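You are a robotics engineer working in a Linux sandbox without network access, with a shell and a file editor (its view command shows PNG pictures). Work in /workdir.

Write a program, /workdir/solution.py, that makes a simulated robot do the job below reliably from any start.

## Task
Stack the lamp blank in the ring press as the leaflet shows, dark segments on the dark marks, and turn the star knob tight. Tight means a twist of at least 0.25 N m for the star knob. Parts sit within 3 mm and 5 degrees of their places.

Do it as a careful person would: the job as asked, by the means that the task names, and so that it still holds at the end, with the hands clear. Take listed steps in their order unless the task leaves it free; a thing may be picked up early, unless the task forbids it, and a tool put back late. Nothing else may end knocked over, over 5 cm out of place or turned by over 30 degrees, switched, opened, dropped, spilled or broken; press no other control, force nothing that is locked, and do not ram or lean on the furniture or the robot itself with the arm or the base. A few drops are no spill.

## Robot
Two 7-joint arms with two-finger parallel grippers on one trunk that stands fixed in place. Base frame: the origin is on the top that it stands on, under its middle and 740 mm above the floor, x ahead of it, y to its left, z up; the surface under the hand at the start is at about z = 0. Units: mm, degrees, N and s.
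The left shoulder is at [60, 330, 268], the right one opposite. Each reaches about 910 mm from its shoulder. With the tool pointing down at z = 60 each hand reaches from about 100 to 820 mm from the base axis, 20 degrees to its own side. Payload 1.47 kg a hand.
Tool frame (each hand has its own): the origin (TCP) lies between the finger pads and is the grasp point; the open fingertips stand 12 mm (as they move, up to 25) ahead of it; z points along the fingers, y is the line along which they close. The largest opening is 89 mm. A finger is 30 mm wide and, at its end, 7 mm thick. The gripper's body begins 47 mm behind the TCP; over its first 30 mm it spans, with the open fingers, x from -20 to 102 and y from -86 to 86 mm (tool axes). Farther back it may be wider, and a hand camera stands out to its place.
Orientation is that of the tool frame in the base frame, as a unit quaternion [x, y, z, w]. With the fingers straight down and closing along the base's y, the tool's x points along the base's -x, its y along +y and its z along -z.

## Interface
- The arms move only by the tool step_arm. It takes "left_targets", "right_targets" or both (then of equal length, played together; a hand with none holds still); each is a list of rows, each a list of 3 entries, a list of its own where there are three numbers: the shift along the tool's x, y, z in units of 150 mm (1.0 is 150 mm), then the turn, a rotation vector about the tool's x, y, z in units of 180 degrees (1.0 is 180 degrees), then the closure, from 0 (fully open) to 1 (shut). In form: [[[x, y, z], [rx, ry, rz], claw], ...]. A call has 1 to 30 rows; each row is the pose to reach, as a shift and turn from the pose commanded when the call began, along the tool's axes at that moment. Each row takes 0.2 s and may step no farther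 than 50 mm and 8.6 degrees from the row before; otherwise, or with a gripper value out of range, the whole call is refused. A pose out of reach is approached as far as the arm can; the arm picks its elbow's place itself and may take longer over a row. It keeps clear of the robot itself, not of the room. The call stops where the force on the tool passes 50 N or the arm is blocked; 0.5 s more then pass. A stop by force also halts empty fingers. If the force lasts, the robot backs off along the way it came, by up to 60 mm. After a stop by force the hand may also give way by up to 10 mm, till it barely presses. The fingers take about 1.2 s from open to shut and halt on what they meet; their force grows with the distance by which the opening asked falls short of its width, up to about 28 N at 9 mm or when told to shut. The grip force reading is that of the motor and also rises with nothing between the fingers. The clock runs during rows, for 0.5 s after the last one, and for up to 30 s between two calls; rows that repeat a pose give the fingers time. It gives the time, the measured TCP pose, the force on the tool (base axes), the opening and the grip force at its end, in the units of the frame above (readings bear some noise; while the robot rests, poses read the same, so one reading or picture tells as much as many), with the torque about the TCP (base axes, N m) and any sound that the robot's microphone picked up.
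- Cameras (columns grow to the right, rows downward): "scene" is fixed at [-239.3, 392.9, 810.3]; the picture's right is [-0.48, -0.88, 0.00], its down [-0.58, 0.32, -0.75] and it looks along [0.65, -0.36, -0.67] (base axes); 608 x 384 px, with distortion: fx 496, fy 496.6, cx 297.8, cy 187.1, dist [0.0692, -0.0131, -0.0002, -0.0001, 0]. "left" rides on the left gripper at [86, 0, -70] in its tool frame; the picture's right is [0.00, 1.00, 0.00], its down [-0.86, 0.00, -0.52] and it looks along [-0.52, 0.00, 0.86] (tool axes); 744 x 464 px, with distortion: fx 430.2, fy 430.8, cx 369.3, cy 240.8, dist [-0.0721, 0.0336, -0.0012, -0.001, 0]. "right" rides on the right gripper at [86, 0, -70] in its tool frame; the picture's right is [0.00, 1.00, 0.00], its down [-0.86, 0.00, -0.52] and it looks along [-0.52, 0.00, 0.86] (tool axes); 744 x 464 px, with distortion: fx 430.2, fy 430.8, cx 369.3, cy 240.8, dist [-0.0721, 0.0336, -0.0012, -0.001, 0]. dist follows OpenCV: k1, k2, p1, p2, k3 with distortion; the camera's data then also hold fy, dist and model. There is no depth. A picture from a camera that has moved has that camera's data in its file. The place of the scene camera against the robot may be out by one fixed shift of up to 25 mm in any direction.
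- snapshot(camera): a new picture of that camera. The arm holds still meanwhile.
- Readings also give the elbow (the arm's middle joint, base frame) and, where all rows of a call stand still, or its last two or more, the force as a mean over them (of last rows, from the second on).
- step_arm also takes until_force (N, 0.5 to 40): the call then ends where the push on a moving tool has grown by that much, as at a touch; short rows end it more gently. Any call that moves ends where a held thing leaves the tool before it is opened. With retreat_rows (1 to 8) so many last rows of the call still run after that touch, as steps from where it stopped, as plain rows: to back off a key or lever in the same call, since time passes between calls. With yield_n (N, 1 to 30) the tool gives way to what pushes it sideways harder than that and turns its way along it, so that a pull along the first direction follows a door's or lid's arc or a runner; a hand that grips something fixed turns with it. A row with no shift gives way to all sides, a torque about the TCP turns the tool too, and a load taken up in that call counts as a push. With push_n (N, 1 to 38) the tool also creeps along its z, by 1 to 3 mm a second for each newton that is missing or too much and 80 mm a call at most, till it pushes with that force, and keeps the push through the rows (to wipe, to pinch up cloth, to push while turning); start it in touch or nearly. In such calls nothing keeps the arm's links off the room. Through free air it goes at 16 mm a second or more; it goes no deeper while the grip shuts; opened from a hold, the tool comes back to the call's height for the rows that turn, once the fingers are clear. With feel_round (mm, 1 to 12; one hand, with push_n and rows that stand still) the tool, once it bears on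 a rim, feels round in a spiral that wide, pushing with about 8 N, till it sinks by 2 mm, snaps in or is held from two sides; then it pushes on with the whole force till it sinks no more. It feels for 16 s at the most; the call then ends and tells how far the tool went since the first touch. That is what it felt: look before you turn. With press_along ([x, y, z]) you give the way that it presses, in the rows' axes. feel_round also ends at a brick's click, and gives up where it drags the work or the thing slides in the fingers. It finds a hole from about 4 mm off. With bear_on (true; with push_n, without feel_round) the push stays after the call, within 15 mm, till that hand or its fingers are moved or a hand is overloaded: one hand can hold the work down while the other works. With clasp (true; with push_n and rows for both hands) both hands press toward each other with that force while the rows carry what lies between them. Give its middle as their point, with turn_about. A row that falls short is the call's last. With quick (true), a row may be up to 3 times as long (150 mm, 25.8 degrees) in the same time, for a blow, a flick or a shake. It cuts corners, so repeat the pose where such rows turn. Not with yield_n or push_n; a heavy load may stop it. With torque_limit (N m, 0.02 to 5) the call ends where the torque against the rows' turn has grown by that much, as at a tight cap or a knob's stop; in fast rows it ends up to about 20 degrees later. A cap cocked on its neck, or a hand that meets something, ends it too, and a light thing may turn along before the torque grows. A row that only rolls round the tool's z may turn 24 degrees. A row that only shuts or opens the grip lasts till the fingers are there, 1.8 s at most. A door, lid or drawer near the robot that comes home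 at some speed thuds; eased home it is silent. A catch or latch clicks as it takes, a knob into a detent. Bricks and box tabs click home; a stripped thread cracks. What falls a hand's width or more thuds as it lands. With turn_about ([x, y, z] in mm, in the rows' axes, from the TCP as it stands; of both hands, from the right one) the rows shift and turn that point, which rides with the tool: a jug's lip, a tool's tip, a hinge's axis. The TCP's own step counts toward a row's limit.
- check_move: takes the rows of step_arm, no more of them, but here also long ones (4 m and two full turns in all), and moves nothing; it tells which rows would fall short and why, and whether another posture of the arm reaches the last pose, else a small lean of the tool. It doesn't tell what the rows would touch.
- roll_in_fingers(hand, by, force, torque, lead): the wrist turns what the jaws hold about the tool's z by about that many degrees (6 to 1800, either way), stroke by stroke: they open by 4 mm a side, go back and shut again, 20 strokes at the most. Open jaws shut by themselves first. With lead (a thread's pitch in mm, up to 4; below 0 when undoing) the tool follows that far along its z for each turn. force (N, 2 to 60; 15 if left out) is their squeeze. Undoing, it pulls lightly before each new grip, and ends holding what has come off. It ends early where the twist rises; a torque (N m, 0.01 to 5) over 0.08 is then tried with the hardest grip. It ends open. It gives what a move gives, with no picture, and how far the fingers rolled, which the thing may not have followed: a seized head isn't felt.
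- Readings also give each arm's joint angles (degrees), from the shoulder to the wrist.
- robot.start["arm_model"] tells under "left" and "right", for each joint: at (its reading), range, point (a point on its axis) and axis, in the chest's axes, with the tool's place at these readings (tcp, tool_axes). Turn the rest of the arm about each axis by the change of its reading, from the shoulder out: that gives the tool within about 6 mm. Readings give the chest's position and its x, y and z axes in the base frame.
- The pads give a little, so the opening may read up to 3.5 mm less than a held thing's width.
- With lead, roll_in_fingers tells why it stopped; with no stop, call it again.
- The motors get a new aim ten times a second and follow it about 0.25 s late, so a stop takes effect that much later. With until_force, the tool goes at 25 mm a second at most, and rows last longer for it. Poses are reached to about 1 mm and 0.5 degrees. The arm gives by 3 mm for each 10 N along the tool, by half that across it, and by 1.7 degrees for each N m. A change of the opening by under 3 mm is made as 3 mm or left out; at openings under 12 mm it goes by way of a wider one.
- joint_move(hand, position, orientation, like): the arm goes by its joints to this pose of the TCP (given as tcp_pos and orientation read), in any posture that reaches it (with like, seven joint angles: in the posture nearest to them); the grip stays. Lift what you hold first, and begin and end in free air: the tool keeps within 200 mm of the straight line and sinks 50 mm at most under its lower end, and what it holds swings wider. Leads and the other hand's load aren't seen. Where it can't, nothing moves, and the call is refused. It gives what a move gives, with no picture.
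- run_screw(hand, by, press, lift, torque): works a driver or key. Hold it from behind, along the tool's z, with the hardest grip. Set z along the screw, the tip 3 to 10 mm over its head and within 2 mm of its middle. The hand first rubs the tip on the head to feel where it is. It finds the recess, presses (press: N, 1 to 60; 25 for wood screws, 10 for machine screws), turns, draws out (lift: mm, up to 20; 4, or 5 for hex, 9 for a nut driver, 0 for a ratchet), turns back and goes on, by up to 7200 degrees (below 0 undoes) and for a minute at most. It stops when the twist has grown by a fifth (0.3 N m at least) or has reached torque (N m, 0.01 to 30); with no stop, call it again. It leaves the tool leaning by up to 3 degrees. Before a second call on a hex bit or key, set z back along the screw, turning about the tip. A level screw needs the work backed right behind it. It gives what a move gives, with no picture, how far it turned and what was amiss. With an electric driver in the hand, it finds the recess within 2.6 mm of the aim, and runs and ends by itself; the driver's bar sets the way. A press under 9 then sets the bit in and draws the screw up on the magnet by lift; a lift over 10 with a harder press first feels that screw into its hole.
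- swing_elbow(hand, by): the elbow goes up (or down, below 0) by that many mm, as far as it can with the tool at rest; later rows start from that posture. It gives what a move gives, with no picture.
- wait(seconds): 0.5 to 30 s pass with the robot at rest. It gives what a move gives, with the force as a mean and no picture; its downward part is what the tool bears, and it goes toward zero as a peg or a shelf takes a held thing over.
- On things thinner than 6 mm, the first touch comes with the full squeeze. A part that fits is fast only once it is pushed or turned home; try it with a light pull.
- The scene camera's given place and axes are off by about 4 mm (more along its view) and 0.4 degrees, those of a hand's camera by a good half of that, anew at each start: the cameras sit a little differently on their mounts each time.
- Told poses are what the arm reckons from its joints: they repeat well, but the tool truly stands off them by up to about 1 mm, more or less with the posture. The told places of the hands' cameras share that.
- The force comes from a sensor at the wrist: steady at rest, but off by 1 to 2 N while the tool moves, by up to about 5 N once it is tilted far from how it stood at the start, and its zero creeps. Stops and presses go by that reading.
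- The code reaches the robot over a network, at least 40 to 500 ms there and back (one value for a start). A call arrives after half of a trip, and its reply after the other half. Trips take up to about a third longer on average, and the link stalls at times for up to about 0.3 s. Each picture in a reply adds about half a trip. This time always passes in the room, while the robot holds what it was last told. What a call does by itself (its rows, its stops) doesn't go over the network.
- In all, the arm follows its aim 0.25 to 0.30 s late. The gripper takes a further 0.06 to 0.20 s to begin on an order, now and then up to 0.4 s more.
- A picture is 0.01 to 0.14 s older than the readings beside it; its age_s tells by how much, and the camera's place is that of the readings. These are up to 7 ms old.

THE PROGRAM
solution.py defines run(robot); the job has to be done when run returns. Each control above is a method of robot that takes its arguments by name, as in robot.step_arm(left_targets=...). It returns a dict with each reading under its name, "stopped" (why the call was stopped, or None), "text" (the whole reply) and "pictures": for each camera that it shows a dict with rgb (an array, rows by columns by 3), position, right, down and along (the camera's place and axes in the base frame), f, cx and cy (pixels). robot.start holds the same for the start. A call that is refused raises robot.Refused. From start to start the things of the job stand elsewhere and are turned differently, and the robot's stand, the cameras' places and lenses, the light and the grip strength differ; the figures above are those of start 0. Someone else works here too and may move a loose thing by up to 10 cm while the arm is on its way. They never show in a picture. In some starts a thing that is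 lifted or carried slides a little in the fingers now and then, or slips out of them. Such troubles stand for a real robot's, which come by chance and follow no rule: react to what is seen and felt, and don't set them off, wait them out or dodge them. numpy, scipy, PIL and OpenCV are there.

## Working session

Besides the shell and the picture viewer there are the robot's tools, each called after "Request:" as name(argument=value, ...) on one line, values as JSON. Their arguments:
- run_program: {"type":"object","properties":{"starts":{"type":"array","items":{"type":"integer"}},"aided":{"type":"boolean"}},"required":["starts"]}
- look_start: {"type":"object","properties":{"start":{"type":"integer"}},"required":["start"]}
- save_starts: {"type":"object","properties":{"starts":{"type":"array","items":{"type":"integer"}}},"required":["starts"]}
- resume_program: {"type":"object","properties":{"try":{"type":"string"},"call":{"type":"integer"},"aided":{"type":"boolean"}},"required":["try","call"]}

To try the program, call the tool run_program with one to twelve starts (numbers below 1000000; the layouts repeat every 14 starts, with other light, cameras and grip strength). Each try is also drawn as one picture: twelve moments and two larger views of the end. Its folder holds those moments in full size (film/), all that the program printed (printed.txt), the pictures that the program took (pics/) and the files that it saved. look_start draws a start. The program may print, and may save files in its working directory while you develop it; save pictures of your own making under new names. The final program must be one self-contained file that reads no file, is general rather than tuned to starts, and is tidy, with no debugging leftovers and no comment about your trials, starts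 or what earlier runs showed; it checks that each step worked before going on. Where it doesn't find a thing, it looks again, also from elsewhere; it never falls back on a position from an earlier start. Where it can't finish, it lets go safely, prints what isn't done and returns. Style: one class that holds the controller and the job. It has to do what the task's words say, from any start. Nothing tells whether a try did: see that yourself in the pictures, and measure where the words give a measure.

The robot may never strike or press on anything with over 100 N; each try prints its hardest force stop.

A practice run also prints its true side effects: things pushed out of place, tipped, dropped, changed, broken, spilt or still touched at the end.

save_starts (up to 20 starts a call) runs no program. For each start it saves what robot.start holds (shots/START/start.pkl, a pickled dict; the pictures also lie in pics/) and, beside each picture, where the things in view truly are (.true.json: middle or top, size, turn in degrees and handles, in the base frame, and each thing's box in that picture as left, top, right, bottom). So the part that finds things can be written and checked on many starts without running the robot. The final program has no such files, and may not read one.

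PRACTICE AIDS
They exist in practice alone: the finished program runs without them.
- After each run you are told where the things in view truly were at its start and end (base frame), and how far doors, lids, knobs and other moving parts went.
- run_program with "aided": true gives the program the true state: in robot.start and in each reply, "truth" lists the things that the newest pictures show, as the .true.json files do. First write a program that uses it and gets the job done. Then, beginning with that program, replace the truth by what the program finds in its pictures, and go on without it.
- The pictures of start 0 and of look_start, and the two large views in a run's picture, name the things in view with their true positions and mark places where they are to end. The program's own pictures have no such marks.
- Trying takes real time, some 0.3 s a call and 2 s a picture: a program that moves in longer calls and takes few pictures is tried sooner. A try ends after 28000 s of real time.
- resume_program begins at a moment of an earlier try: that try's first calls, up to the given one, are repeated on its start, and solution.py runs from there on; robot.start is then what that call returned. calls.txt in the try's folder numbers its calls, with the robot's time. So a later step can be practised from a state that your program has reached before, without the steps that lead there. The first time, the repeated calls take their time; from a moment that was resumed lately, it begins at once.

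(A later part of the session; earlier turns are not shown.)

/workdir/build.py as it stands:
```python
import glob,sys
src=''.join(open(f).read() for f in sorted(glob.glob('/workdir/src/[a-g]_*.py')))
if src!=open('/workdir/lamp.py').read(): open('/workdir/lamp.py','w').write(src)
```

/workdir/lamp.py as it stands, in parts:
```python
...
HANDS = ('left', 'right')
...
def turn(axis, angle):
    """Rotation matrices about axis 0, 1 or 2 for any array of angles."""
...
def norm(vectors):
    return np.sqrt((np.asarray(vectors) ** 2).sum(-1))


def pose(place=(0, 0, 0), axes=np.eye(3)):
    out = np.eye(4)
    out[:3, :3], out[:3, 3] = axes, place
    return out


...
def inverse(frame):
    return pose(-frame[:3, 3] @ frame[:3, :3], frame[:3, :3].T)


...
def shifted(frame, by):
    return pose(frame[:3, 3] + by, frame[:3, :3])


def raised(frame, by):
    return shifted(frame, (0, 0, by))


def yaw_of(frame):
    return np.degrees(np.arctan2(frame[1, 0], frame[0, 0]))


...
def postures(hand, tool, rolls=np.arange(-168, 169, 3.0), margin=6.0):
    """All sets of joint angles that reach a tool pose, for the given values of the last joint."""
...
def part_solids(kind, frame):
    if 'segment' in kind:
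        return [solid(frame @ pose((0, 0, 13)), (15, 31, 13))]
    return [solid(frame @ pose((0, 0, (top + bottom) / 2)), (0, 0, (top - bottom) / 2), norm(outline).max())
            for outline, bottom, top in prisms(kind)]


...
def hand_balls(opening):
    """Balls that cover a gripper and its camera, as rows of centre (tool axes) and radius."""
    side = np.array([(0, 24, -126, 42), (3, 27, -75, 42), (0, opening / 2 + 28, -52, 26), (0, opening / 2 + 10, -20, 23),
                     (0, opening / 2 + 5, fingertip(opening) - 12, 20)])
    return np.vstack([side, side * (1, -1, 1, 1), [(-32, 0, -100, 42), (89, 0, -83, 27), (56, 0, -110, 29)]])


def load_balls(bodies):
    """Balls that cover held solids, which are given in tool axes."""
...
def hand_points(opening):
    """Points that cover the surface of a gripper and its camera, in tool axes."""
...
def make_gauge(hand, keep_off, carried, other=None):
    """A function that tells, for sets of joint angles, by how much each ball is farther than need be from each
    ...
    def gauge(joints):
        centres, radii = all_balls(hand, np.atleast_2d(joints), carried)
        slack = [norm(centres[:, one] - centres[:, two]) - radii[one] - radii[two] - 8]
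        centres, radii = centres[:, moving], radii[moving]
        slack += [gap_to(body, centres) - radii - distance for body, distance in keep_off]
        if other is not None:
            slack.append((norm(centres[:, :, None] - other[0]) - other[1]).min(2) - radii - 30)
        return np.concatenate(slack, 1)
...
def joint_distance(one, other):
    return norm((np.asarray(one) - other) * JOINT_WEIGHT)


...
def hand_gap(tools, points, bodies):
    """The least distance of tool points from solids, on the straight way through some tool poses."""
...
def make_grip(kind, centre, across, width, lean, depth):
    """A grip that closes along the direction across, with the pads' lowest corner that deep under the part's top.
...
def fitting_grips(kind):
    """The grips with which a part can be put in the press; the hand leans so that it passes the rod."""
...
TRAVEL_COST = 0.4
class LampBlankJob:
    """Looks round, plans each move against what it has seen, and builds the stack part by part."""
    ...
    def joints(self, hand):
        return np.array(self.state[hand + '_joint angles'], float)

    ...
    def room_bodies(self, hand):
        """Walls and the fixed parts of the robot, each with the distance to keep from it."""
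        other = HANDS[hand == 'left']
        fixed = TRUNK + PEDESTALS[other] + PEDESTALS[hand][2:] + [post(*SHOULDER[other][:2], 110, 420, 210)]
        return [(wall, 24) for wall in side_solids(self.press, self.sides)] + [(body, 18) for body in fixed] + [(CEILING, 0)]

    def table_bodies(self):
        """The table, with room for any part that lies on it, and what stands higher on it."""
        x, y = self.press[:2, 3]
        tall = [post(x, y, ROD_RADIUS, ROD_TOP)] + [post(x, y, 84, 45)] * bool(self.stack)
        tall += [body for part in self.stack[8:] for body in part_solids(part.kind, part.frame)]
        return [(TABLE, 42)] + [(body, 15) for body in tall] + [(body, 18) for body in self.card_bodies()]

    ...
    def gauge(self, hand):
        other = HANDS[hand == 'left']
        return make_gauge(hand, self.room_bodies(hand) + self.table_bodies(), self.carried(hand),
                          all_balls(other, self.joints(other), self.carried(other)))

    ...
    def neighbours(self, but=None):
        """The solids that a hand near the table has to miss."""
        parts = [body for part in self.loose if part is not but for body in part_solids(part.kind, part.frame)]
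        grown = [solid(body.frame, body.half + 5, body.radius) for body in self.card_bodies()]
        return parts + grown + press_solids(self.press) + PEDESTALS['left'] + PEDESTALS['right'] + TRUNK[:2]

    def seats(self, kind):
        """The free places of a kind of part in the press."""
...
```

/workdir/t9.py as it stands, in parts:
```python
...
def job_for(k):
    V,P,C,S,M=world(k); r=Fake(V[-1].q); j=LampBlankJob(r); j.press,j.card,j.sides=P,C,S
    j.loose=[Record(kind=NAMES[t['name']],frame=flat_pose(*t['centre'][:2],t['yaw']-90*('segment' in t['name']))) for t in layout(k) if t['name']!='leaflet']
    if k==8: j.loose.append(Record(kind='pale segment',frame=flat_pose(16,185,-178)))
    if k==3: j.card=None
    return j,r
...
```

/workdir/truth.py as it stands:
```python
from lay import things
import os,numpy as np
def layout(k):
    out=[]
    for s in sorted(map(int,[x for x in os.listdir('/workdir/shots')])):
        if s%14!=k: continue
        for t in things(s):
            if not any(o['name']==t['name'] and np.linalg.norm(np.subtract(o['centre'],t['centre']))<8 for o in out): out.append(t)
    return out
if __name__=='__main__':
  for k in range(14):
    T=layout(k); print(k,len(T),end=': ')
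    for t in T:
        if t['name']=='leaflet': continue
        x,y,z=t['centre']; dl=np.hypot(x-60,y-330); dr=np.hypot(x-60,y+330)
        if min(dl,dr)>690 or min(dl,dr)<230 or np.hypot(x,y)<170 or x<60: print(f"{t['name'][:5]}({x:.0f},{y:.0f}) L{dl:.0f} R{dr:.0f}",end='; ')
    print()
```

```bash
cd /workdir && cat dev.py ev.py lk.py t9.py ed.py; nproc; free -g
```

```text
"""Development wrapper: logging, saved looks, saved states for resume."""
import sys,time,pickle,os,json,traceback,functools
sys.path.insert(0,'/workdir')
import numpy as np
import lamp
from lamp import *
np.set_printoptions(precision=1,suppress=True,linewidth=200)
LOG=open('log.txt','w'); T0=time.time()
def log(*a): print(*a,file=LOG,flush=True)
def fmt(T):
    return 'None' if T is None else f'({T[0,3]:.1f},{T[1,3]:.1f},{T[2,3]:.1f} y{yaw_of(T):.1f} t{tilt_of(T):.1f})'
class Spy:
    def __init__(s,robot): s.r=robot; s.start=robot.start; s.Refused=robot.Refused; s.n=0; s.last=robot.start; s.truth=robot.start.get('truth'); s.pic=None
    def __getattr__(s,name):
        f=getattr(s.r,name)
        def call(**k):
            s.n+=1
            try: o=f(**k)
            except s.r.Refused as e:
                log(f'  #{s.n} {name} REFUSED {e}')
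                if name=='joint_move':
                    j=JOB[0]; h=k['hand']; line=np.linspace(j.joints(h),k['like'],12); g=j.gauge(h)(line); T=link_frames(h,line)[0][:,6]
                    log('     from',j.joints(h),'to',np.array(k['like']),'p',np.array(k['position']),f'slack {g.min():.0f} idx{g.min(0).argmin()} sink{T[[0,-1],2].min()-T[:,2].min():.0f}')
                raise
            if 'truth' in o: s.truth=o['truth']
            if name=='snapshot': s.pic=o['pictures'][k['camera']]; return o
            s.last=o
            h=k.get('hand') or ('left' if 'left_targets' in k else 'right')
            ex={a:b for a,b in k.items() if a not in('press_along','left_targets','right_targets','position','orientation','like','hand')}
            rows=len(k.get(h+'_targets',[]))
            extra=[l for l in o['text'].split('\n') if l and not any(l.startswith(x) for x in('t:','left_','right_','chest','truth','right joints','left joints','stopped in'))]
            if name=='joint_move': ex='dq%.0f'%np.abs(np.array(o[h+'_joint angles'])-k['like']).max()
            log(f"  #{s.n} t{o['t']:.0f} {name[:5]} {h[0]} {rows or ''} {ex or ''} p{np.array(o[h+'_tcp_pos'])} F{np.array(o[h+'_wrist_force'])} M{np.array(o[h+'_wrist_torque'])*100} op{o[h+'_opening']} g{o[h+'_grip_force']}",('STOP '+str(o['stopped']).split(';')[0]) if o['stopped'] else '',' | '.join(extra)[:400])
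            j=JOB[0]
            if j is not None and j.sides is not None:
                j.state=o; g=make_gauge(h,j.room_bodies(h)+j.table_bodies()[-2:]*(j.card is not None),j.carried(h)[:0],all_balls(HANDS[h=='left'],j.joints(HANDS[h=='left']),j.carried(HANDS[h=='left'])))(j.joints(h))[0]
                if g.min()<-10: log(f'   NEAR {g.min():.0f} idx{g.argmin()} J{j.joints(h)}')
            return o
        return call
def state(j): return {k:v for k,v in vars(j).items() if k not in('robot','state','survey')}
def short(x):
    if isinstance(x,np.ndarray): return fmt(x) if x.shape==(4,4) else str(x) if x.size<9 else f'arr{x.shape}'
    if isinstance(x,Record):
        if hasattr(x,'rgb'): return 'view'
        if hasattr(x,'grip'): return f'plan[{x.hand} {short(x.part)} lean{x.grip.lean} w{x.grip.width} play{x.play} c{getattr(x,"total",0):.0f} spot{short(x.spot)}]'
        if hasattr(x,'kind'): return x.kind+fmt(x.frame)
        if hasattr(x,'cost'): return f'opts{len(x.cost)} c{x.cost.min():.0f}'
        return 'rec'
    if isinstance(x,(list,tuple)): return '['+' '.join(map(short,x))+']'
    if isinstance(x,float): return f'{x:.2f}'
    return str(x)
def trace(owner,name,enter=False,skip=1):
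    f=getattr(owner,name)
    @functools.wraps(f)
    def g(*a,**k):
        t=time.time()
        if enter: log(f'{name}({" ".join(map(short,a[skip:]))}) real{time.time()-T0:.0f}')
        r=f(*a,**k)
        log(f' {name}{"" if enter else short(a[skip:])} -> {short(r)}'+(f' [{time.time()-t:.0f}s]' if time.time()-t>3 else '')); return r
    setattr(owner,name,g)
J=LampBlankJob
for n in('pick','put_in','search'): trace(J,n,True)
for n in('plan_transfer','touch_down','sight_press','forget','suspect','thread_on','seat_segment','screw_on','verify','carry_to','find_rod','tighten'):
    if hasattr(J,n): trace(J,n)
_tr=J.travel
def travel(s,hand,options):
    r=_tr(s,hand,options)
    if r is None:
        log(' TRAVEL FAILED',hand); pickle.dump((state(s),{k:x for k,x in s.state.items() if k not in('pictures','text')},hand,options),open(f'travel{s.robot.n}.pkl','wb'))
    return r
J.travel=travel
_look=J.look; LOOKS=[]
def look(s,hand,picture=None):
    v=_look(s,hand,picture); r=s.robot
    LOOKS.append(pickle.dumps(dict(n=r.n,hand=hand,caller=sys._getframe(1).f_code.co_name,pic={k:x for k,x in r.pic.items() if k!='rgb'},job=state(s),state={k:x for k,x in s.state.items() if k not in('pictures','text')},truth=r.truth)))
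    os.makedirs('looks',exist_ok=True); open(f'looks/{r.n:03d}.pkl','wb').write(LOOKS.pop()); cv2.imwrite(f'looks/{r.n:03d}.png',r.pic['rgb'][...,::-1])
    log(f'  #{r.n} look {hand} by {sys._getframe(1).f_code.co_name}'); return v
J.look=look
_fh=lamp.fit_hold
def fit_hold(view,kind,in_tool):
    r=_fh(view,kind,in_tool); tool=view.tool
    d=None if r is None else np.r_[r[:3,3]-in_tool[:3,3],Rotation.from_matrix(r[:3,:3]@in_tool[:3,:3].T).as_rotvec(degrees=True)]
    log(' fit_hold change',d,'world',fmt(tool@(in_tool if r is None else r)),true_near(kind,tool@in_tool)); return r
lamp.fit_hold=fit_hold
SPY=[None]; JOB=[None]
def true_near(kind,F):
    T=SPY[0].truth
    if not T: return ''
    T=T['things'] if isinstance(T,dict) else T
    T=[t for t in T if t['name'][:4]==kind[:4] or kind=='washer' and 'washer' in t['name']]
    if not T: return 'true: none'
    t=min(T,key=lambda t:norm(np.array(t['centre'])-F[:3,3])); return f"true {t['centre']} yaw{wrap(t['yaw']-90*('segm' in kind)):.0f} tilt{t['tilt']}"
_ts=J.take_stock
def take_stock(s,views):
    before={id(p):p.frame for p in s.loose}; keep=list(s.loose); r=_ts(s,views)
    for p in s.loose:
        if id(p) not in before: log('  new',short(p),true_near(p.kind,p.frame))
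        elif before[id(p)] is not p.frame: log('  upd',short(p),f'by {apart(p.frame,before[id(p)]):.1f}',true_near(p.kind,p.frame))
    return r
J.take_stock=take_stock
STUCK=[]
_np=J.next_part
def next_part(s):
    os.makedirs('states',exist_ok=True); pickle.dump(state(s),open(f'states/{s.robot.n:03d}.pkl','wb'))
    log(f'=== state {s.robot.n} stack {len(s.stack)} loose {len(s.loose)} unseen {len(s.unseen)}')
    if len(s.stack)>=CONF.get('stop',99): raise RuntimeError('dev stop')
    STUCK.append(len(s.stack))
    if STUCK.count(len(s.stack))>CONF.get('stuck',9): raise RuntimeError('dev stuck')
    return _np(s)
J.next_part=next_part
CONF=json.load(open('/workdir/conf.json'))
def run(robot):
    spy=SPY[0]=Spy(robot); j=JOB[0]=J(spy)
    if CONF.get('state') and robot.start['t']>0:
        vars(j).update(pickle.load(open(CONF['state'],'rb'))); spy.n=int(os.path.basename(CONF['state'])[:3]); j.survey=lambda:None
        if 'left_tcp_pos' not in j.state: j.state=spy.wait(seconds=0.5)
    try:
        if CONF.get('script'): exec(open(CONF['script']).read(),{**globals(),'j':j,'robot':spy})
        else: j.run()
    except Exception: log(traceback.format_exc()); print(traceback.format_exc()[-200:])
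    log('END stack',len(j.stack),f'real {time.time()-T0:.0f}s'); print('stack',len(j.stack),f'real {time.time()-T0:.0f}')
"""notable events in logs: python3 ev.py 024 [024_start2 ...]"""
import sys,glob,re,numpy as np
for pat in sys.argv[1:]:
  for d in sorted(glob.glob(f'/workdir/runs/{pat}*' if '_' not in pat else f'/workdir/runs/{pat}')):
    out=[]; st='-'; n=0
    for l in open(d+'/log.txt'):
        m=re.match(r'=== state (\d+) stack (\d+)',l)
        if m: st=m[2]
        m=re.match(r'  #(\d+)',l)
        if m: n=m[1]
        e=None
        if l.startswith('search'): e='search'
        elif 'feel_round' in l: e='feel'+(re.search(r'touch: (\[.*?\])',l)[1].replace(' ','') if 'touch: ' in l else '')
        elif re.match(r' (pick|seat_segment|thread_on|screw_on|verify).*-> False',l): e=l.split('[')[0].split()[0]+'-FAIL'
        elif 'TRAVEL FAILED' in l: e='travel-FAIL'
        elif 'REFUSED' in l: e='refused'
        elif l.startswith(' forget'): e='forget:'+l[8:].split('(')[0]
        elif l.startswith('   NEAR'): e='near'+l.split()[1]+l.split()[2]
        elif 'leant' in l or 'blocked' in l: e='LEANT:'+l[l.index(' g'):][7:90].strip()
        elif 'sound' in l or 'thud' in l or 'left the' in l: e='SOUND:'+l[l.index(' g'):][7:110].strip()
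        elif l.startswith(' fit_hold change'):
            if 'None' in l: e='hold?'
            else:
                v=np.array(l[l.index('[')+1:l.index(']')].split(),float)
                if np.linalg.norm(v[:3])>3 or abs(v[4])>1: e='slid(%.0f,%.0f,%.0fdeg)'%(v[0],v[2],v[4])
        elif l.startswith('pick') and 'spotNone' not in l: e='fetch'
        elif l.startswith('  upd') and float(re.search(r' by ([\d.]+)',l)[1])>8: e='moved%s:%s'%(re.search(r' by ([\d.]+)',l)[1],l[6:].split('(')[0])
        elif l.startswith('Traceback'): e='CRASH'
        elif l.startswith('END'): e=l.strip()
        if e and not (out and out[-1].split(' ',1)[1][:4]==e[:4]=='near'): out.append(f's{st}#{n} {e}')
    print(d.split('/')[-1],'; '.join(out)[:1800])
import pickle,glob,sys,os,numpy as np,cv2
import build
from lamp import *
from cam import save,grid
np.set_printoptions(precision=2,suppress=True,linewidth=180)
class R0:
    start={}
def rundir(r): return r if '/' in str(r) else glob.glob(f'/workdir/runs/{r}*')[0]
def load(run,n):
    d=pickle.load(open(f'{rundir(run)}/looks/{int(n):03d}.pkl','rb')); j=LampBlankJob(R0); vars(j).update(d['job']); j.state=d['state']
    pic=dict(d['pic'],rgb=cv2.imread(f'{rundir(run)}/looks/{int(n):03d}.png')[...,::-1].copy()); v=j.look(d['hand'],pic); v.raw=pic['rgb']; v.caller=d['caller']; j.truth=d['truth']
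    return j,v
def dots(im,v,frame,edges,col):
    for u in project(v,carry(frame,edges[:,:3])): cv2.circle(im,tuple(np.round(u*4).astype(int)),4,col,-1,cv2.LINE_AA,2)
def overlay(j,v,gain=1.0):
    im=np.clip(v.raw*gain,0,255).astype(np.uint8)
    cv2.drawContours(im,cv2.findContours(v.clear,cv2.RETR_LIST,cv2.CHAIN_APPROX_NONE)[0],-1,(0,255,0),1)
    if j.press is not None: dots(im,v,j.press,press_edges(),(0,255,255))
    for p in j.loose+j.stack: dots(im,v,p.frame,part_edges(p.kind),(255,0,255))
    if j.held: dots(im,v,j.tool(j.held.hand)@j.held.frame,part_edges(j.held.kind),(255,255,0))
    return im
if __name__=='__main__':
    ims=[]
    for n in sys.argv[2:]:
        run,n=n.split(':') if ':' in n else (sys.argv[1],n)
        j,v=load(run,n); im=overlay(j,v); cv2.putText(im,f'{n} {v.caller}',(5,20),0,.6,(255,255,0),2); ims.append(im)
    save('a',grid(ims,2) if len(ims)>1 else ims[0])
from ds import *
from truth import layout
from t7 import NAMES
import time,sys,types
class Fake:
    class Refused(Exception): pass
    def __init__(s,q):
        s.start={}; s.n=0; s.top={h:0 for h in HANDS}
        for h in HANDS: s.set(h,np.array(q[h])); s.start[h+'_opening']=89
        s.start['stopped']=None
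    def set(s,h,q):
        T=tool_pose(h,q); s.start.update({h+'_joint angles':q,h+'_tcp_pos':T[:3,3],h+'_orientation':Rotation.from_matrix(T[:3,:3]).as_quat()})
    def joint_move(s,hand,position,orientation,like): s.set(hand,np.array(like)); s.n+=1; s.top[hand]=max(s.top[hand],position[2]); return s.start
def job_for(k):
    V,P,C,S,M=world(k); r=Fake(V[-1].q); j=LampBlankJob(r); j.press,j.card,j.sides=P,C,S
    j.loose=[Record(kind=NAMES[t['name']],frame=flat_pose(*t['centre'][:2],t['yaw']-90*('segment' in t['name']))) for t in layout(k) if t['name']!='leaflet']
    if k==8: j.loose.append(Record(kind='pale segment',frame=flat_pose(16,185,-178)))
    if k==3: j.card=None
    return j,r
if __name__=='__main__':
  for k in map(int,sys.argv[1:]):
    j,r=job_for(k); t0=time.time(); out=[]
    while len(j.stack)<14:
        kind=ORDER[len(j.stack)]; parts=[p for p in j.loose if p.kind==kind]
        if not parts: out.append('none '+kind); break
        t=time.time(); plan=j.plan_transfer(parts); t=time.time()-t; n0=r.n
        if plan is None:
            out.append(f'FAIL {kind} {[p.frame[:2,3] for p in parts]} {t:.0f}s'); j.loose.remove(parts[0]); j.stack.append(Record(kind=kind,frame=j.seats(kind)[0])); continue
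        h=plan.hand; r.start[h+'_opening']=plan.grip.width+plan.play
        a=j.travel(h,plan); j.loose=[p for p in j.loose if p is not plan.part]
        j.held=Record(hand=h,kind=kind,frame=inverse(plan.grip.tool)); r.start[h+'_opening']=plan.grip.width
        r.top[h]=0; put=j.plan_put(h,kind,j.held.frame,plan.grip.width,plan.spot); b=j.travel(h,put); j.held=None
        out.append(f"{kind[:2]}{'' if plan.spot is None else '*'}:{h[0]}{plan.grip.lean}/{plan.grip.width:.0f}/{plan.play} c{plan.total:.0f} m{r.n-n0}"+(f' Z{r.top[h]:.0f}' if r.top[h]>300 else '')+(' NOPATH' if a is None or b is None else '')+(f' {t:.0f}s' if t>4 else ''))
        part=Record(kind=kind,frame=put.places[put.index[b or 0]])
        (j.stack if plan.spot is None else j.loose).append(part)
        if len(out)>30: break
    print(k,f'{time.time()-t0:.0f}s',r.n,' | '.join(out),flush=True)
def sub(p,a,b,n=1):
    p='/workdir/'+(p if '.' in p else __import__('glob').glob(f'/workdir/src/{p}_*.py')[0][9:])
    s=open(p).read(); assert a in s,(p,a); open(p,'w').write(s.replace(a,b) if n==0 else s.replace(a,b,n))
def cut(p,a,b,new):
    """replace from marker a up to (not including) marker b"""
    p='/workdir/'+(p if '.' in p else __import__('glob').glob(f'/workdir/src/{p}_*.py')[0][9:])
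    s=open(p).read(); i=s.index(a); k=s.index(b,i+1) if b else len(s); open(p,'w').write(s[:i]+new+s[k:])
2
               total        used        free      shared  buff/cache   available
Mem:               3           0           3           0           0           3
Swap:              0           0           0
```

```bash
cd /workdir && python3 build.py; (OMP_NUM_THREADS=1 python3 t9.py 1 3 9 10 13 > /tmp/a.txt 2>&1 &) ; OMP_NUM_THREADS=1 timeout 570 python3 t9.py 2 8 11 5 > /tmp/b.txt 2>&1; cat /tmp/a.txt /tmp/b.txt; cat maps.py ds.py truth.py
```

```text
1 25s 110 da:r36/30/18 c83 m10 | da:r36/30/18 c130 m10 | da*:r0/30/18 c225 m3 NOPATH | da:r36/30/18 c96 m5 | da*:l48/57/18 c162 m12 | da:r45/30/18 c99 m12 | pa:r36/30/18 c74 m6 | pa:r36/30/18 c93 m8 | pa*:r38/62/18 c134 m9 | pa:r36/30/18 c87 m5 | FAIL pale segment [array([ 332., -221.])] 0s | sh:r41/53/18 c95 m7 | la:r41/58/18 c41 m3 | mi:r41/50/18 c65 m4 | sm:r41/42/18 c53 m4 | wa:r41/36/18 c42 m4 | st:l0/56/18 c346 m8 NOPATH
3 22s 101 da:l36/30/18 c54 m5 | da:l36/30/18 c35 m6 | da:l36/30/18 c64 m9 Z305 | da:l45/30/18 c114 m7 | pa:r36/30/18 c39 m7 | pa:r36/30/18 c33 m5 | pa:l36/30/18 c91 m16 | pa:l36/30/18 c338 m7 | sh:r41/53/18 c42 m12 | la:r41/58/18 c48 m4 | mi:r41/50/18 c46 m5 | sm:r41/42/18 c39 m2 | wa:r41/36/18 c30 m4 | st:l0/56/18 c151 m12
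9 25s 116 da:r36/30/18 c35 m7 | da:r36/30/18 c31 m5 | da:r36/30/18 c52 m5 | da*:l38/57/18 c82 m6 | da:l36/30/18 c54 m11 Z301 | pa:l36/30/18 c25 m2 | pa:r36/30/18 c66 m13 | pa:l36/30/18 c70 m8 | pa:l36/30/18 c110 m8 | sh:r41/53/18 c46 m8 | la:r41/58/18 c56 m6 | mi:l41/50/18 c56 m9 | sm:l41/42/18 c54 m6 | wa:r41/36/18 c42 m22 | FAIL star knob [array([898.,  86.])] 1s
10 22s 93 da:l36/30/18 c48 m8 | da:l36/30/18 c29 m4 | da:l45/30/18 c91 m6 | da*:l38/62/18 c66 m10 | da:l36/30/18 c86 m5 | pa:r36/30/18 c49 m9 | pa:r36/30/18 c38 m3 | pa:r36/30/18 c72 m5 | pa:r45/30/18 c148 m11 | sh:r41/53/18 c49 m7 | la:r41/58/18 c44 m4 | mi:r41/50/18 c30 m2 | sm:r41/42/18 c56 m5 | wa:r41/36/18 c120 m6 | st:l0/56/18 c122 m8
2 27s 100 da:l36/30/18 c56 m4 | da:l36/30/18 c48 m4 | da:l36/30/18 c78 m9 | da:l36/30/18 c179 m7 Z338 | pa:l36/30/18 c60 m4 | pa:r36/30/18 c78 m16 | pa:l45/30/18 c252 m7 NOPATH | FAIL pale segment [array([ 92., -38.])] 1s | sh:r41/53/18 c61 m10 | la:r41/58/18 c108 m8 | mi:r41/50/18 c67 m6 | sm:l41/42/18 c131 m13 | wa:l41/36/18 c65 m4 | st:l0/56/18 c136 m8 Z340
8 22s 105 da:r36/30/18 c56 m4 | da:l36/30/18 c99 m9 | da:l45/30/18 c122 m7 | da:l36/30/18 c163 m8 | pa:r36/30/18 c53 m10 | pa:r36/30/18 c83 m4 | pa*:l48/62/18 c97 m12 | pa:l45/30/18 c82 m7 | FAIL pale segment [array([ 16., 185.])] 0s | sh:l41/53/18 c94 m5 | la:r41/58/18 c107 m12 | mi:r41/50/18 c68 m4 | sm:r41/42/18 c80 m6 | wa:r41/36/18 c48 m2 | st:l0/56/18 c155 m15
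11 25s 102 da:r36/30/18 c48 m7 | da:r36/30/18 c59 m4 | da:l36/30/18 c60 m10 | FAIL dark segment [array([921., 197.])] 1s | pa:l36/30/18 c36 m3 | pa:r36/30/18 c59 m9 | pa:l45/30/18 c86 m14 | pa:r36/30/9 c224 m11 | sh:r41/53/18 c31 m5 | la:r41/58/18 c62 m5 | mi:r41/50/18 c42 m4 | sm:r41/42/18 c37 m4 | wa:l41/36/18 c62 m9 | st*:r38/56/18 c60 m14 | st:r0/56/18 c89 m3
5 28s 116 da:r36/30/18 c57 m5 | da:r36/30/18 c56 m8 | da:l36/30/18 c82 m13 | da:l36/30/18 c107 m7 | pa:l36/30/18 c63 m6 | pa:l36/30/18 c59 m5 | pa:r36/30/18 c102 m14 | pa*:r38/57/18 c82 m9 | pa:l36/30/18 c158 m29 Z799 | sh:l41/53/18 c39 m4 | la:l41/58/18 c41 m4 | mi:l41/50/18 c45 m4 | sm:l41/42/18 c33 m2 | wa:l41/36/18 c32 m2 | st:l0/56/18 c106 m4
from t9 import *
def draw(j,k,s=0.26,size=(400,400),org=(330,0)):
    im=np.full((size[1],size[0],3),235,np.uint8)
    def px(p): p=np.asarray(p)[...,:2]-org; return np.round(np.stack([size[0]/2-p[...,1]*s,size[1]/2-p[...,0]*s],-1)).astype(np.int32)
    def body(b,c): cv2.fillConvexPoly(im,cv2.convexHull(px(solid_corners(b))),c)
    for b in side_solids(j.press,j.sides): body(b,(150,120,80))
    d=[x[0] for x in j.sides]; cv2.polylines(im,[px(carry(j.press,[(d[0],d[1],0),(-d[2],d[1],0),(-d[2],-d[3],0),(d[0],-d[3],0)]))],True,(0,0,0))
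    for b in j.card_bodies(): body(b,(255,255,180))
    for b in press_solids(j.press)[:1]: body(b,(220,190,120))
    for b in TRUNK[:3]+PEDESTALS['left']+PEDESTALS['right']: body(b,(120,120,160))
    for p in j.loose:
        o=prisms(p.kind)[0 if p.kind!='star knob' else 1][0]; cv2.fillPoly(im,[px(carry(p.frame,at_height(o,0)))],{'dark':(70,40,20),'pale':(200,170,60),'star':(0,0,0),'wash':(100,100,100)}.get(p.kind[:4],(200,60,40)))
    cv2.putText(im,str(k),(5,22),0,.8,(255,0,0),2); return im
if __name__=='__main__':
    ims=[]
    for k in map(int,sys.argv[1:]):
        j,r=job_for(k)
        if k==3: j.card=world(3)[2]
        ims.append(draw(j,k))
    save('a',grid(ims,4))
import pickle,glob,numpy as np,cv2
import build
from lamp import *
from cam import save,grid
np.set_printoptions(precision=2,suppress=True,linewidth=180)
def raw(k):
    for p in glob.glob('/workdir/runs/00[78]_start*/views.pkl'):
        s=int(p.split('start')[1].split('/')[0])
        if s%14==k: return pickle.load(open(p,'rb'))
def views(k):
    V=[]
    for r in raw(k):
        v=make_view(r['pic'],r['hand'],pose(r['pose'][0],Rotation.from_quat(r['pose'][1]).as_matrix())); v.op=r['op'][r['hand']]; hide_robot(v,r['q'],{h:tool_pose(h,r['q'][h]) for h in HANDS},r['op']); v.q=r['q']; V.append(v)
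    for h in HANDS:
        g=table_grey([v for v in V if v.hand==h])
        for v in V:
            if v.hand==h: v.rgb/=g; v.grey=g
    return V
def show(v,mask=None):
    im=np.clip(v.rgb*130,0,255).astype(np.uint8)
    m=v.clear if mask is None else mask
    cv2.drawContours(im,cv2.findContours(m,cv2.RETR_LIST,cv2.CHAIN_APPROX_NONE)[0],-1,(0,255,0),1)
    return im
def calibrated(k):
    V=views(k); P=find_press(V); M={h:np.zeros(6) for h in HANDS}
    masks=[mask_without(v,press_solids(P)[2:]) for v in V]
    P,M=fit_mounts(V,masks,P,V[0].op)
    return V,raised(P,-P[2,3])
import os
def world(k):
    f=f'/tmp/world{k}.pkl'
    if not os.path.exists(f):
        V,P=calibrated(k); masks=[mask_without(v,press_solids(P)) for v in V]; C=find_card(V,masks)
        masks=[mask_without(v,press_solids(P)+card_solids(C),6) for v in V]; S=find_table(V,masks,P)
        pickle.dump((P,C,S),open(f,'wb'))
    V,_=calibrated(k); P,C,S=pickle.load(open(f,'rb'))
    return V,P,C,S,[mask_without(v,press_solids(P)+card_solids(C),3) for v in V]
from lay import things
import os,numpy as np
def layout(k):
    out=[]
    for s in sorted(map(int,[x for x in os.listdir('/workdir/shots')])):
        if s%14!=k: continue
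        for t in things(s):
            if not any(o['name']==t['name'] and np.linalg.norm(np.subtract(o['centre'],t['centre']))<8 for o in out): out.append(t)
    return out
if __name__=='__main__':
  for k in range(14):
    T=layout(k); print(k,len(T),end=': ')
    for t in T:
        if t['name']=='leaflet': continue
        x,y,z=t['centre']; dl=np.hypot(x-60,y-330); dr=np.hypot(x-60,y+330)
        if min(dl,dr)>690 or min(dl,dr)<230 or np.hypot(x,y)<170 or x<60: print(f"{t['name'][:5]}({x:.0f},{y:.0f}) L{dl:.0f} R{dr:.0f}",end='; ')
    print()
```

```bash
cd /workdir && python3 maps.py 1 2 3 5 8 9 11 13; cat /tmp/a.txt | tail -1
```

```text
13 23s 91 da:r36/30/18 c54 m4 | da:l36/30/18 c57 m9 | da:l36/30/18 c99 m7 | da:l36/30/18 c95 m7 | pa:l36/30/18 c48 m3 | pa:l36/30/18 c46 m4 | pa:l36/30/18 c48 m3 | pa*:l38/62/18 c82 m10 | pa:l36/30/18 c54 m3 | sh:r41/53/18 c55 m10 | la:r41/58/18 c51 m5 | mi:r41/50/18 c55 m4 | sm:r41/42/18 c47 m4 | wa:r41/36/18 c33 m4 | st*:r38/56/18 c59 m4 | st:l0/56/18 c98 m10
```

View /workdir/pics/a.png

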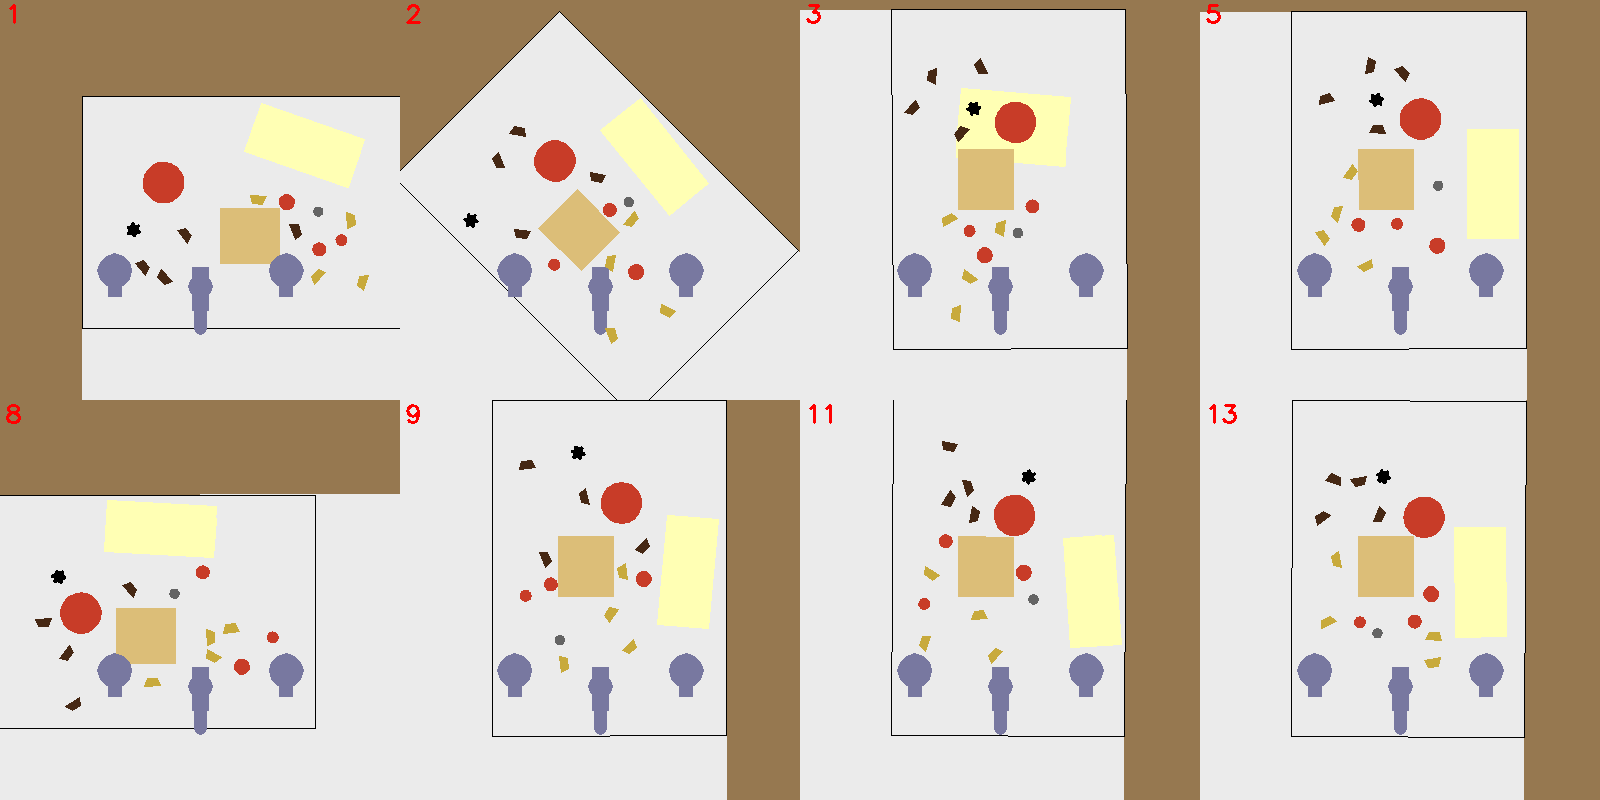

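```bash
cd /workdir && cat > t16.py <<'EOF'
from t9 import *
def why(j,hand,ways,opening,bodies,load=()):
    carried=np.vstack([hand_balls(opening),load_balls(load)]); room=make_gauge(hand,j.room_bodies(hand),carried)
    above,low=(make_gauge(hand,j.table_bodies(),b) for b in(carried,carried[:0])); pts=hand_points(opening); out=[]
    for tools in ways:
        s=f'gap{hand_gap(tools,pts,bodies):.0f}'
        for t in (tools[0],tools[-1]):
            q=postures(hand,t)
            if len(q):
                g=np.minimum(room(q).min(1),low(q).min(1)+6); k=g.argmax(); s+=f' n{len(q)} sl{g[k]:.0f}(room{room(q)[k].min():.0f}@{room(q)[k].argmin()} ab{above(q)[k].min():.0f})'
            else: s+=' n0'
        out.append(s)
    return out
if __name__=='__main__':
  for k in (1,8):
    j,r=job_for(k); j.loose=[]; print(k,j.press[:2,3],yaw_of(j.press))
    kind='pale segment'; seats=j.seats(kind); seat=min(seats,key=lambda s:min(norm(s[:2,3]-SHOULDER[h][:2]) for h in HANDS)); print(seat[:2,3])
    j.stack=[Record(kind='dark segment',frame=s) for s in j.seats('dark segment')]
    bodies=[b for b in j.neighbours() if b.frame[2,3]+b.half[2]>FENCE_TOP+1]
    for h in HANDS:
      for g in fitting_grips(kind):
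        for first in ((30,80),(8,80)):
          way=[seat@pose((o,0,u)) for o,u in (first,(min(first[0],12),46),(6,32),(6,10),(0,10),(0,0))]
          print(h,g.lean,first,why(j,h,[[f@g.tool for f in way]],42,bodies,part_solids(kind,inverse(g.tool))))
EOF
python3 t16.py
```

```text
1 [ 194.42 -190.27] -90.03704476619777
[ 151.97 -232.67]
left 36 (30, 80) ['gap-4 n131 sl-53(room-53@753 ab13) n159 sl-6(room-6@765 ab-49)']
left 36 (8, 80) ['gap9 n131 sl-50(room-50@754 ab-1) n159 sl-6(room-6@765 ab-49)']
left 45 (30, 80) ['gap-1 n159 sl-51(room-51@764 ab15) n226 sl-5(room-5@764 ab-49)']
left 45 (8, 80) ['gap10 n169 sl-41(room-41@754 ab-0) n226 sl-5(room-5@764 ab-49)']
left 36 (30, 80) ['gap-9 n0 n44 sl-7(room-7@765 ab-49)']
left 36 (8, 80) ['gap9 n28 sl-50(room-50@759 ab-1) n44 sl-7(room-7@765 ab-49)']
left 45 (30, 80) ['gap-6 n0 n0']
left 45 (8, 80) ['gap10 n0 n0']
right 36 (30, 80) ['gap-4 n112 sl-20(room-20@59 ab-20) n112 sl7(room7@35 ab-49)']
right 36 (8, 80) ['gap9 n141 sl-1(room-1@59 ab-1) n112 sl7(room7@35 ab-49)']
right 45 (30, 80) ['gap-1 n141 sl-15(room-15@59 ab-15) n151 sl11(room11@35 ab-49)']
right 45 (8, 80) ['gap10 n145 sl3(room3@59 ab-0) n151 sl11(room11@35 ab-49)']
right 36 (30, 80) ['gap-9 n129 sl-24(room-24@64 ab-24) n107 sl4(room4@40 ab-49)']
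right 36 (8, 80) ['gap9 n148 sl-5(room-5@64 ab-5) n107 sl4(room4@40 ab-49)']
right 45 (30, 80) ['gap-6 n172 sl-20(room-20@64 ab-20) n137 sl8(room8@40 ab-49)']
right 45 (8, 80) ['gap10 n172 sl-1(room-1@64 ab-1) n137 sl8(room8@40 ab-49)']
8 [194.19 209.63] -89.92077788584129
[151.71 252.  ]
left 36 (30, 80) ['gap-11 n144 sl-26(room-26@59 ab-26) n114 sl-2(room-2@35 ab-49)']
left 36 (8, 80) ['gap5 n168 sl-10(room-10@59 ab-10) n114 sl-2(room-2@35 ab-49)']
left 45 (30, 80) ['gap-8 n170 sl-20(room-20@59 ab-20) n160 sl3(room3@35 ab-49)']
left 45 (8, 80) ['gap9 n173 sl-5(room-5@59 ab-5) n160 sl3(room3@35 ab-49)']
left 36 (30, 80) ['gap-24 n91 sl-38(room-38@64 ab-38) n89 sl-10(room-10@40 ab-49)']
left 36 (8, 80) ['gap-4 n95 sl-19(room-19@64 ab-19) n89 sl-10(room-10@40 ab-49)']
left 45 (30, 80) ['gap-20 n116 sl-34(room-34@64 ab-34) n110 sl-6(room-6@40 ab-49)']
left 45 (8, 80) ['gap-2 n143 sl-16(room-16@64 ab-16) n110 sl-6(room-6@40 ab-49)']
right 36 (30, 80) ['gap-11 n0 n0']
right 36 (8, 80) ['gap5 n0 n0']
right 45 (30, 80) ['gap-8 n0 n0']
right 45 (8, 80) ['gap9 n0 n0']
right 36 (30, 80) ['gap-24 n127 sl-72(room-72@758 ab13) n159 sl-17(room-17@643 ab-49)']
right 36 (8, 80) ['gap-4 n133 sl-56(room-56@758 ab-1) n159 sl-17(room-17@643 ab-49)']
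right 45 (30, 80) ['gap-20 n154 sl-65(room-65@764 ab15) n202 sl-14(room-14@643 ab-49)']
right 45 (8, 80) ['gap-2 n163 sl-47(room-47@758 ab-0) n202 sl-14(room-14@643 ab-49)']
```

```bash
cd /workdir && cat > t17.py <<'EOF'
from t16 import *
for k,kind,xy in ((9,'star knob',(898,86)),(11,'dark segment',(921,197)),(2,'pale segment',(92,-38))):
    j,r=job_for(k); part=min(j.loose,key=lambda p:norm(p.frame[:2,3]-xy)); print(k,part.kind,part.frame[:2,3],yaw_of(part.frame))
    size=KINDS[kind]
    holds=[(np.zeros(2),a,56) for a in range(0,360,30)] if 'knob' in kind else [(np.array(c),a+h,w) for h in(0,180) for c,a,w in(((0,0),0,30),((4,4.6),67.5,57.4),((4,-4.6),112.5,57.4),((13,0),90,62))]
    res=[]
    for c,a,w in holds:
      for lean in (-25,0,20,38,48,56,63,70):
        for depth in (21,14,7):
          for back in (0,8,16):
            g=make_grip(kind,c,a,w,lean,depth); g.tool=shifted(g.tool,back*turn(2,a-90)[:,0])
            for play in (18,9):
              t=part.frame@g.tool; gap=None
              for h in HANDS:
                q=postures(h,t)
                if len(q):
                    gap=gap or hand_gap([raised(t,30),t],hand_points(w+play),j.neighbours(part)+[TABLE])
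                    if gap>1: res.append((h[0],a,w,lean,depth,back,play,round(gap),round(q[:,3].max())))
              if gap and gap>1: break
    print(len(res)); print(sorted(res,key=lambda x:-x[-1] if k!=2 else -x[-2])[:25])
EOF
python3 t17.py
```

```text
9 star knob [898.  86.] 79.0
67
[('l', 180, 56, 56, 7, 16, 18, 25, 57), ('l', 180, 56, 63, 7, 16, 18, 15, 57), ('l', 150, 56, 70, 7, 16, 18, 19, 54), ('l', 180, 56, 56, 14, 16, 18, 18, 54), ('l', 180, 56, 70, 7, 16, 18, 2, 54), ('l', 150, 56, 63, 7, 16, 18, 25, 53), ('l', 180, 56, 63, 14, 16, 18, 11, 53), ('l', 180, 56, 48, 7, 16, 18, 26, 52), ('l', 180, 56, 56, 7, 8, 18, 25, 52), ('l', 180, 56, 63, 7, 8, 18, 19, 52), ('l', 180, 56, 48, 14, 16, 18, 19, 51), ('l', 180, 56, 56, 21, 16, 18, 11, 51), ('l', 150, 56, 56, 7, 16, 18, 25, 50), ('l', 150, 56, 63, 14, 16, 18, 18, 49), ('l', 150, 56, 70, 7, 8, 18, 19, 49), ('l', 180, 56, 48, 21, 16, 18, 12, 49), ('l', 180, 56, 63, 21, 16, 18, 7, 49), ('l', 150, 56, 63, 7, 8, 18, 25, 48), ('l', 180, 56, 56, 14, 8, 18, 18, 48), ('l', 180, 56, 70, 7, 8, 18, 4, 48), ('l', 150, 56, 70, 21, 16, 18, 5, 47), ('l', 150, 56, 70, 14, 16, 18, 12, 47), ('l', 180, 56, 63, 14, 8, 18, 15, 47), ('l', 150, 56, 56, 14, 16, 18, 18, 46), ('l', 180, 56, 48, 7, 8, 18, 26, 46)]
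11 dark segment [921. 197.] -10.0
59
[('l', 292.5, 57.4, 63, 7, 16, 18, 11, 53), ('l', 247.5, 57.4, 70, 7, 16, 18, 15, 52), ('l', 247.5, 57.4, 63, 7, 16, 18, 21, 51), ('l', 292.5, 57.4, 56, 7, 16, 18, 21, 50), ('l', 247.5, 57.4, 56, 7, 16, 18, 21, 48), ('l', 292.5, 57.4, 63, 14, 16, 18, 7, 48), ('l', 270, 62, 56, 7, 16, 18, 22, 48), ('l', 292.5, 57.4, 63, 7, 8, 18, 14, 47), ('l', 270, 62, 63, 7, 16, 18, 21, 47), ('l', 247.5, 57.4, 63, 14, 16, 18, 14, 46), ('l', 247.5, 57.4, 70, 7, 8, 18, 15, 46), ('l', 292.5, 57.4, 56, 14, 16, 18, 14, 46), ('l', 247.5, 57.4, 63, 7, 8, 18, 21, 45), ('l', 292.5, 57.4, 63, 21, 16, 18, 3, 45), ('l', 247.5, 57.4, 56, 14, 16, 18, 14, 44), ('l', 247.5, 57.4, 70, 21, 16, 18, 1, 44), ('l', 247.5, 57.4, 70, 14, 16, 18, 8, 44), ('l', 292.5, 57.4, 56, 7, 8, 18, 21, 44), ('l', 270, 62, 56, 14, 16, 18, 15, 44), ('l', 292.5, 57.4, 56, 21, 16, 18, 7, 43), ('l', 247.5, 57.4, 63, 21, 16, 18, 7, 42), ('l', 270, 62, 48, 7, 16, 18, 22, 42), ('l', 247.5, 57.4, 56, 7, 8, 18, 21, 41), ('l', 292.5, 57.4, 48, 7, 16, 18, 22, 41), ('l', 292.5, 57.4, 63, 14, 8, 18, 10, 41)]
2 pale segment [ 92. -38.] -100.0
213
[('l', 112.5, 57.4, 56, 7, 16, 18, 18, 85), ('r', 112.5, 57.4, 56, 7, 16, 18, 18, 175), ('l', 112.5, 57.4, 48, 7, 16, 18, 17, 95), ('r', 112.5, 57.4, 48, 7, 16, 18, 17, 175), ('l', 112.5, 57.4, 20, 7, 16, 18, 16, 127), ('r', 112.5, 57.4, 20, 7, 16, 18, 16, 175), ('l', 180, 30, 20, 7, 16, 18, 16, 142), ('r', 180, 30, 20, 7, 16, 18, 16, 162), ('l', 180, 30, 38, 7, 16, 18, 16, 133), ('r', 180, 30, 38, 7, 16, 18, 16, 157), ('l', 112.5, 57.4, 38, 14, 16, 18, 15, 107), ('r', 112.5, 57.4, 38, 14, 16, 18, 15, 175), ('l', 112.5, 57.4, 38, 7, 16, 18, 15, 107), ('r', 112.5, 57.4, 38, 7, 16, 18, 15, 175), ('l', 112.5, 57.4, 48, 14, 16, 18, 15, 96), ('r', 112.5, 57.4, 48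, 14, 16, 18, 15, 175), ('l', 180, 30, 48, 7, 16, 18, 15, 127), ('r', 180, 30, 48, 7, 16, 18, 15, 152), ('l', 180, 30, 56, 7, 16, 18, 15, 122), ('r', 180, 30, 56, 7, 16, 18, 15, 148), ('l', 112.5, 57.4, 20, 14, 16, 18, 14, 126), ('r', 112.5, 57.4, 20, 14, 16, 18, 14, 174), ('l', 112.5, 57.4, 56, 14, 16, 18, 14, 86), ('r', 112.5, 57.4, 56, 14, 16, 18, 14, 175), ('l', 112.5, 57.4, 63, 7, 16, 18, 14, 76)]
```

```bash
cd /workdir && ls runs/024_start2/looks | head -80 | tr '\n' ' '; grep -n "92\.\|(9[0-9]\.[0-9],-3" runs/024_start2/log.txt | grep -v "#" | head; ls shots/2/pics; ls runs/024_start2/film
```

```text
001.pkl 001.png 003.pkl 003.png 005.pkl 005.png 007.pkl 007.png 008.pkl 008.png 010.pkl 010.png 012.pkl 012.png 014.pkl 014.png 018.pkl 018.png 023.pkl 023.png 026.pkl 026.png 034.pkl 034.png 040.pkl 040.png 045.pkl 045.png 052.pkl 052.png 060.pkl 060.png 068.pkl 068.png 073.pkl 073.png 078.pkl 078.png 086.pkl 086.png 096.pkl 096.png 101.pkl 101.png 106.pkl 106.png 114.pkl 114.png 119.pkl 119.png 135.pkl 135.png 140.pkl 140.png 151.pkl 151.png 159.pkl 159.png 171.pkl 171.png 176.pkl 176.png 181.pkl 181.png 186.pkl 186.png 194.pkl 194.png 203.pkl 203.png 208.pkl 208.png 214.pkl 214.png 222.pkl 222.png 27:  new pale segment(91.8,-40.0,-0.0 y-100.0 t0.0) true [92.0, -38.0, 13.0] yaw-100 tilt0
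290:  upd pale segment(90.4,-38.5,-0.0 y-100.0 t0.0) by 2.0 true [92.0, -38.0, 13.0] yaw-100 tilt0
323: plan_transfer[[pale segment(-97.0,-258.6,0.0 y-27.0 t0.0) pale segment(90.4,-38.5,-0.0 y-100.0 t0.0)]] -> plan[left pale segment(-97.0,-258.6,0.0 y-27.0 t0.0) lean45 w30.0 play18 c160 spotNone]
366: plan_transfer[[pale segment(90.4,-38.5,-0.0 y-100.0 t0.0)]] -> None
000_left.json
000_left.png
000_left.true.json
000_right.json
000_right.png
000_right.true.json
000_scene.json
000_scene.png
000_scene.true.json
00_0s.png
01_27s.png
02_45s.png
03_68s.png
04_93s.png
05_112s.png
06_141s.png
07_166s.png
08_211s.png
09_263s.png
10_312s.png
11_368s.png
```

```bash
cd /workdir && cat > t18.py <<'EOF'
import t9,sys
from t9 import *
import lamp
_t=LampBlankJob.travel
def travel(s,hand,o):
    q0=s.joints(hand); r=_t(s,hand,o)
    if r is None:
        g=s.gauge(hand); c=o.cost+TRAVEL_COST*joint_distance(o.joints,q0); b=np.argsort(c)[:2]; other=HANDS[hand=='left']
        print('NOPATH',hand,'held' if s.held else '',q0,g(q0).min(),g(q0).argmin(),'other',s.joints(other))
        for k in b:
            L=g(np.linspace(q0,o.joints[k],12)); print('   goal',o.joints[k].round(),o.cost[k].round(),L.min(1).round(),L.argmin(1))
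    return r
LampBlankJob.travel=travel
exec(open('t9.py').read().split("if __name__=='__main__':")[1].replace('\n  ','\n'))
EOF
python3 t18.py 1 2 | cut -c1-330
```

```text
NOPATH right  [ 92.52 -57.58 -70.59 149.51 147.36 -41.29 138.  ] 11.167364701463356 819 other [ 15.  -5.   0. 115.   0.  70. 120.]
   goal [  96.   12.   -2.  127.    1.   41. -132.] 113.0 [ 11.  68.  86. 120. 130.  57.  17.  49.  26. -51. -46. -23.] [819 784 823 895 641 969 969 964 710 971 961 957]
   goal [  71.   13.   23.  127.   -8.   42. -126.] 116.0 [ 11.  77. 101. 125. 130.  59.  29.  47.  23. -54. -41. -23.] [819 784 823 895 641 969 969 964 712 971 960 957]
NOPATH left held [ 108.83   66.48 -115.96  165.97 -120.53  -73.16  129.  ] 13.684067168663567 928 other [ -30.  -30.    0.  110.    0.   95. -108.]
   goal [111.  16. -40.  99.  11.  69.  78.] 80.0 [ 14.   1.  -1.   8.  15.  15.  15.  15.  14.  14.  14. -25.] [ 928  928  928  931  430  430  430  430  430  430  430 1387]
   goal [84. 13. -9. 99.  2. 68. 84.] 80.0 [ 14. -11. -30. -42. -45. -39. -24.  -4.  22.  45.  32. -25.] [ 928  928  928  928  931  931  931  931  931  430 1387 1387]
1 26s 110 da:r36/30/18 c83 m10 | da:r36/30/18 c130 m10 | da*:r0/30/18 c225 m3 NOPATH | da:r36/30/18 c96 m5 | da*:l48/57/18 c162 m12 | da:r45/30/18 c99 m12 | pa:r36/30/18 c74 m6 | pa:r36/30/18 c93 m8 | pa*:r38/62/18 c134 m9 | pa:r36/30/18 c87 m5 | FAIL pale segment [array([ 332., -221.])] 0s | sh:r41/53/18 c95 m7 | la:r41/58/18 c
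NOPATH left  [  0. -20.   0. 125.   0.  75.  60.] 140.7533783515552 640 other [   0.  -30.    0.  110.    0.   95. -120.]
   goal [  42.   46.   58.  117. -119.   11.   75.] 191.0 [141. 140. 139. 139. 127.  85.  40.  19.  23. -46. -50. -32.] [640 640 641 641 779 890 890 890 779 713 969 954]
   goal [  38.   51.   63.  118. -117.   16.   69.] 189.0 [141. 140. 140. 136. 103.  70.  37.  11.  -5. -27. -48. -29.] [640 640 641 779 779 779 779 779 779 971 969 954]
2 27s 100 da:l36/30/18 c56 m4 | da:l36/30/18 c48 m4 | da:l36/30/18 c78 m9 | da:l36/30/18 c179 m7 Z338 | pa:l36/30/18 c60 m4 | pa:r36/30/18 c78 m16 | pa:l45/30/18 c252 m7 NOPATH | FAIL pale segment [array([ 92., -38.])] 2s | sh:r41/53/18 c61 m10 | la:r41/58/18 c108 m8 | mi:r41/50/18 c67 m6 | sm:l41/42/18 c131 m13 | wa:l41/36/18 c
```

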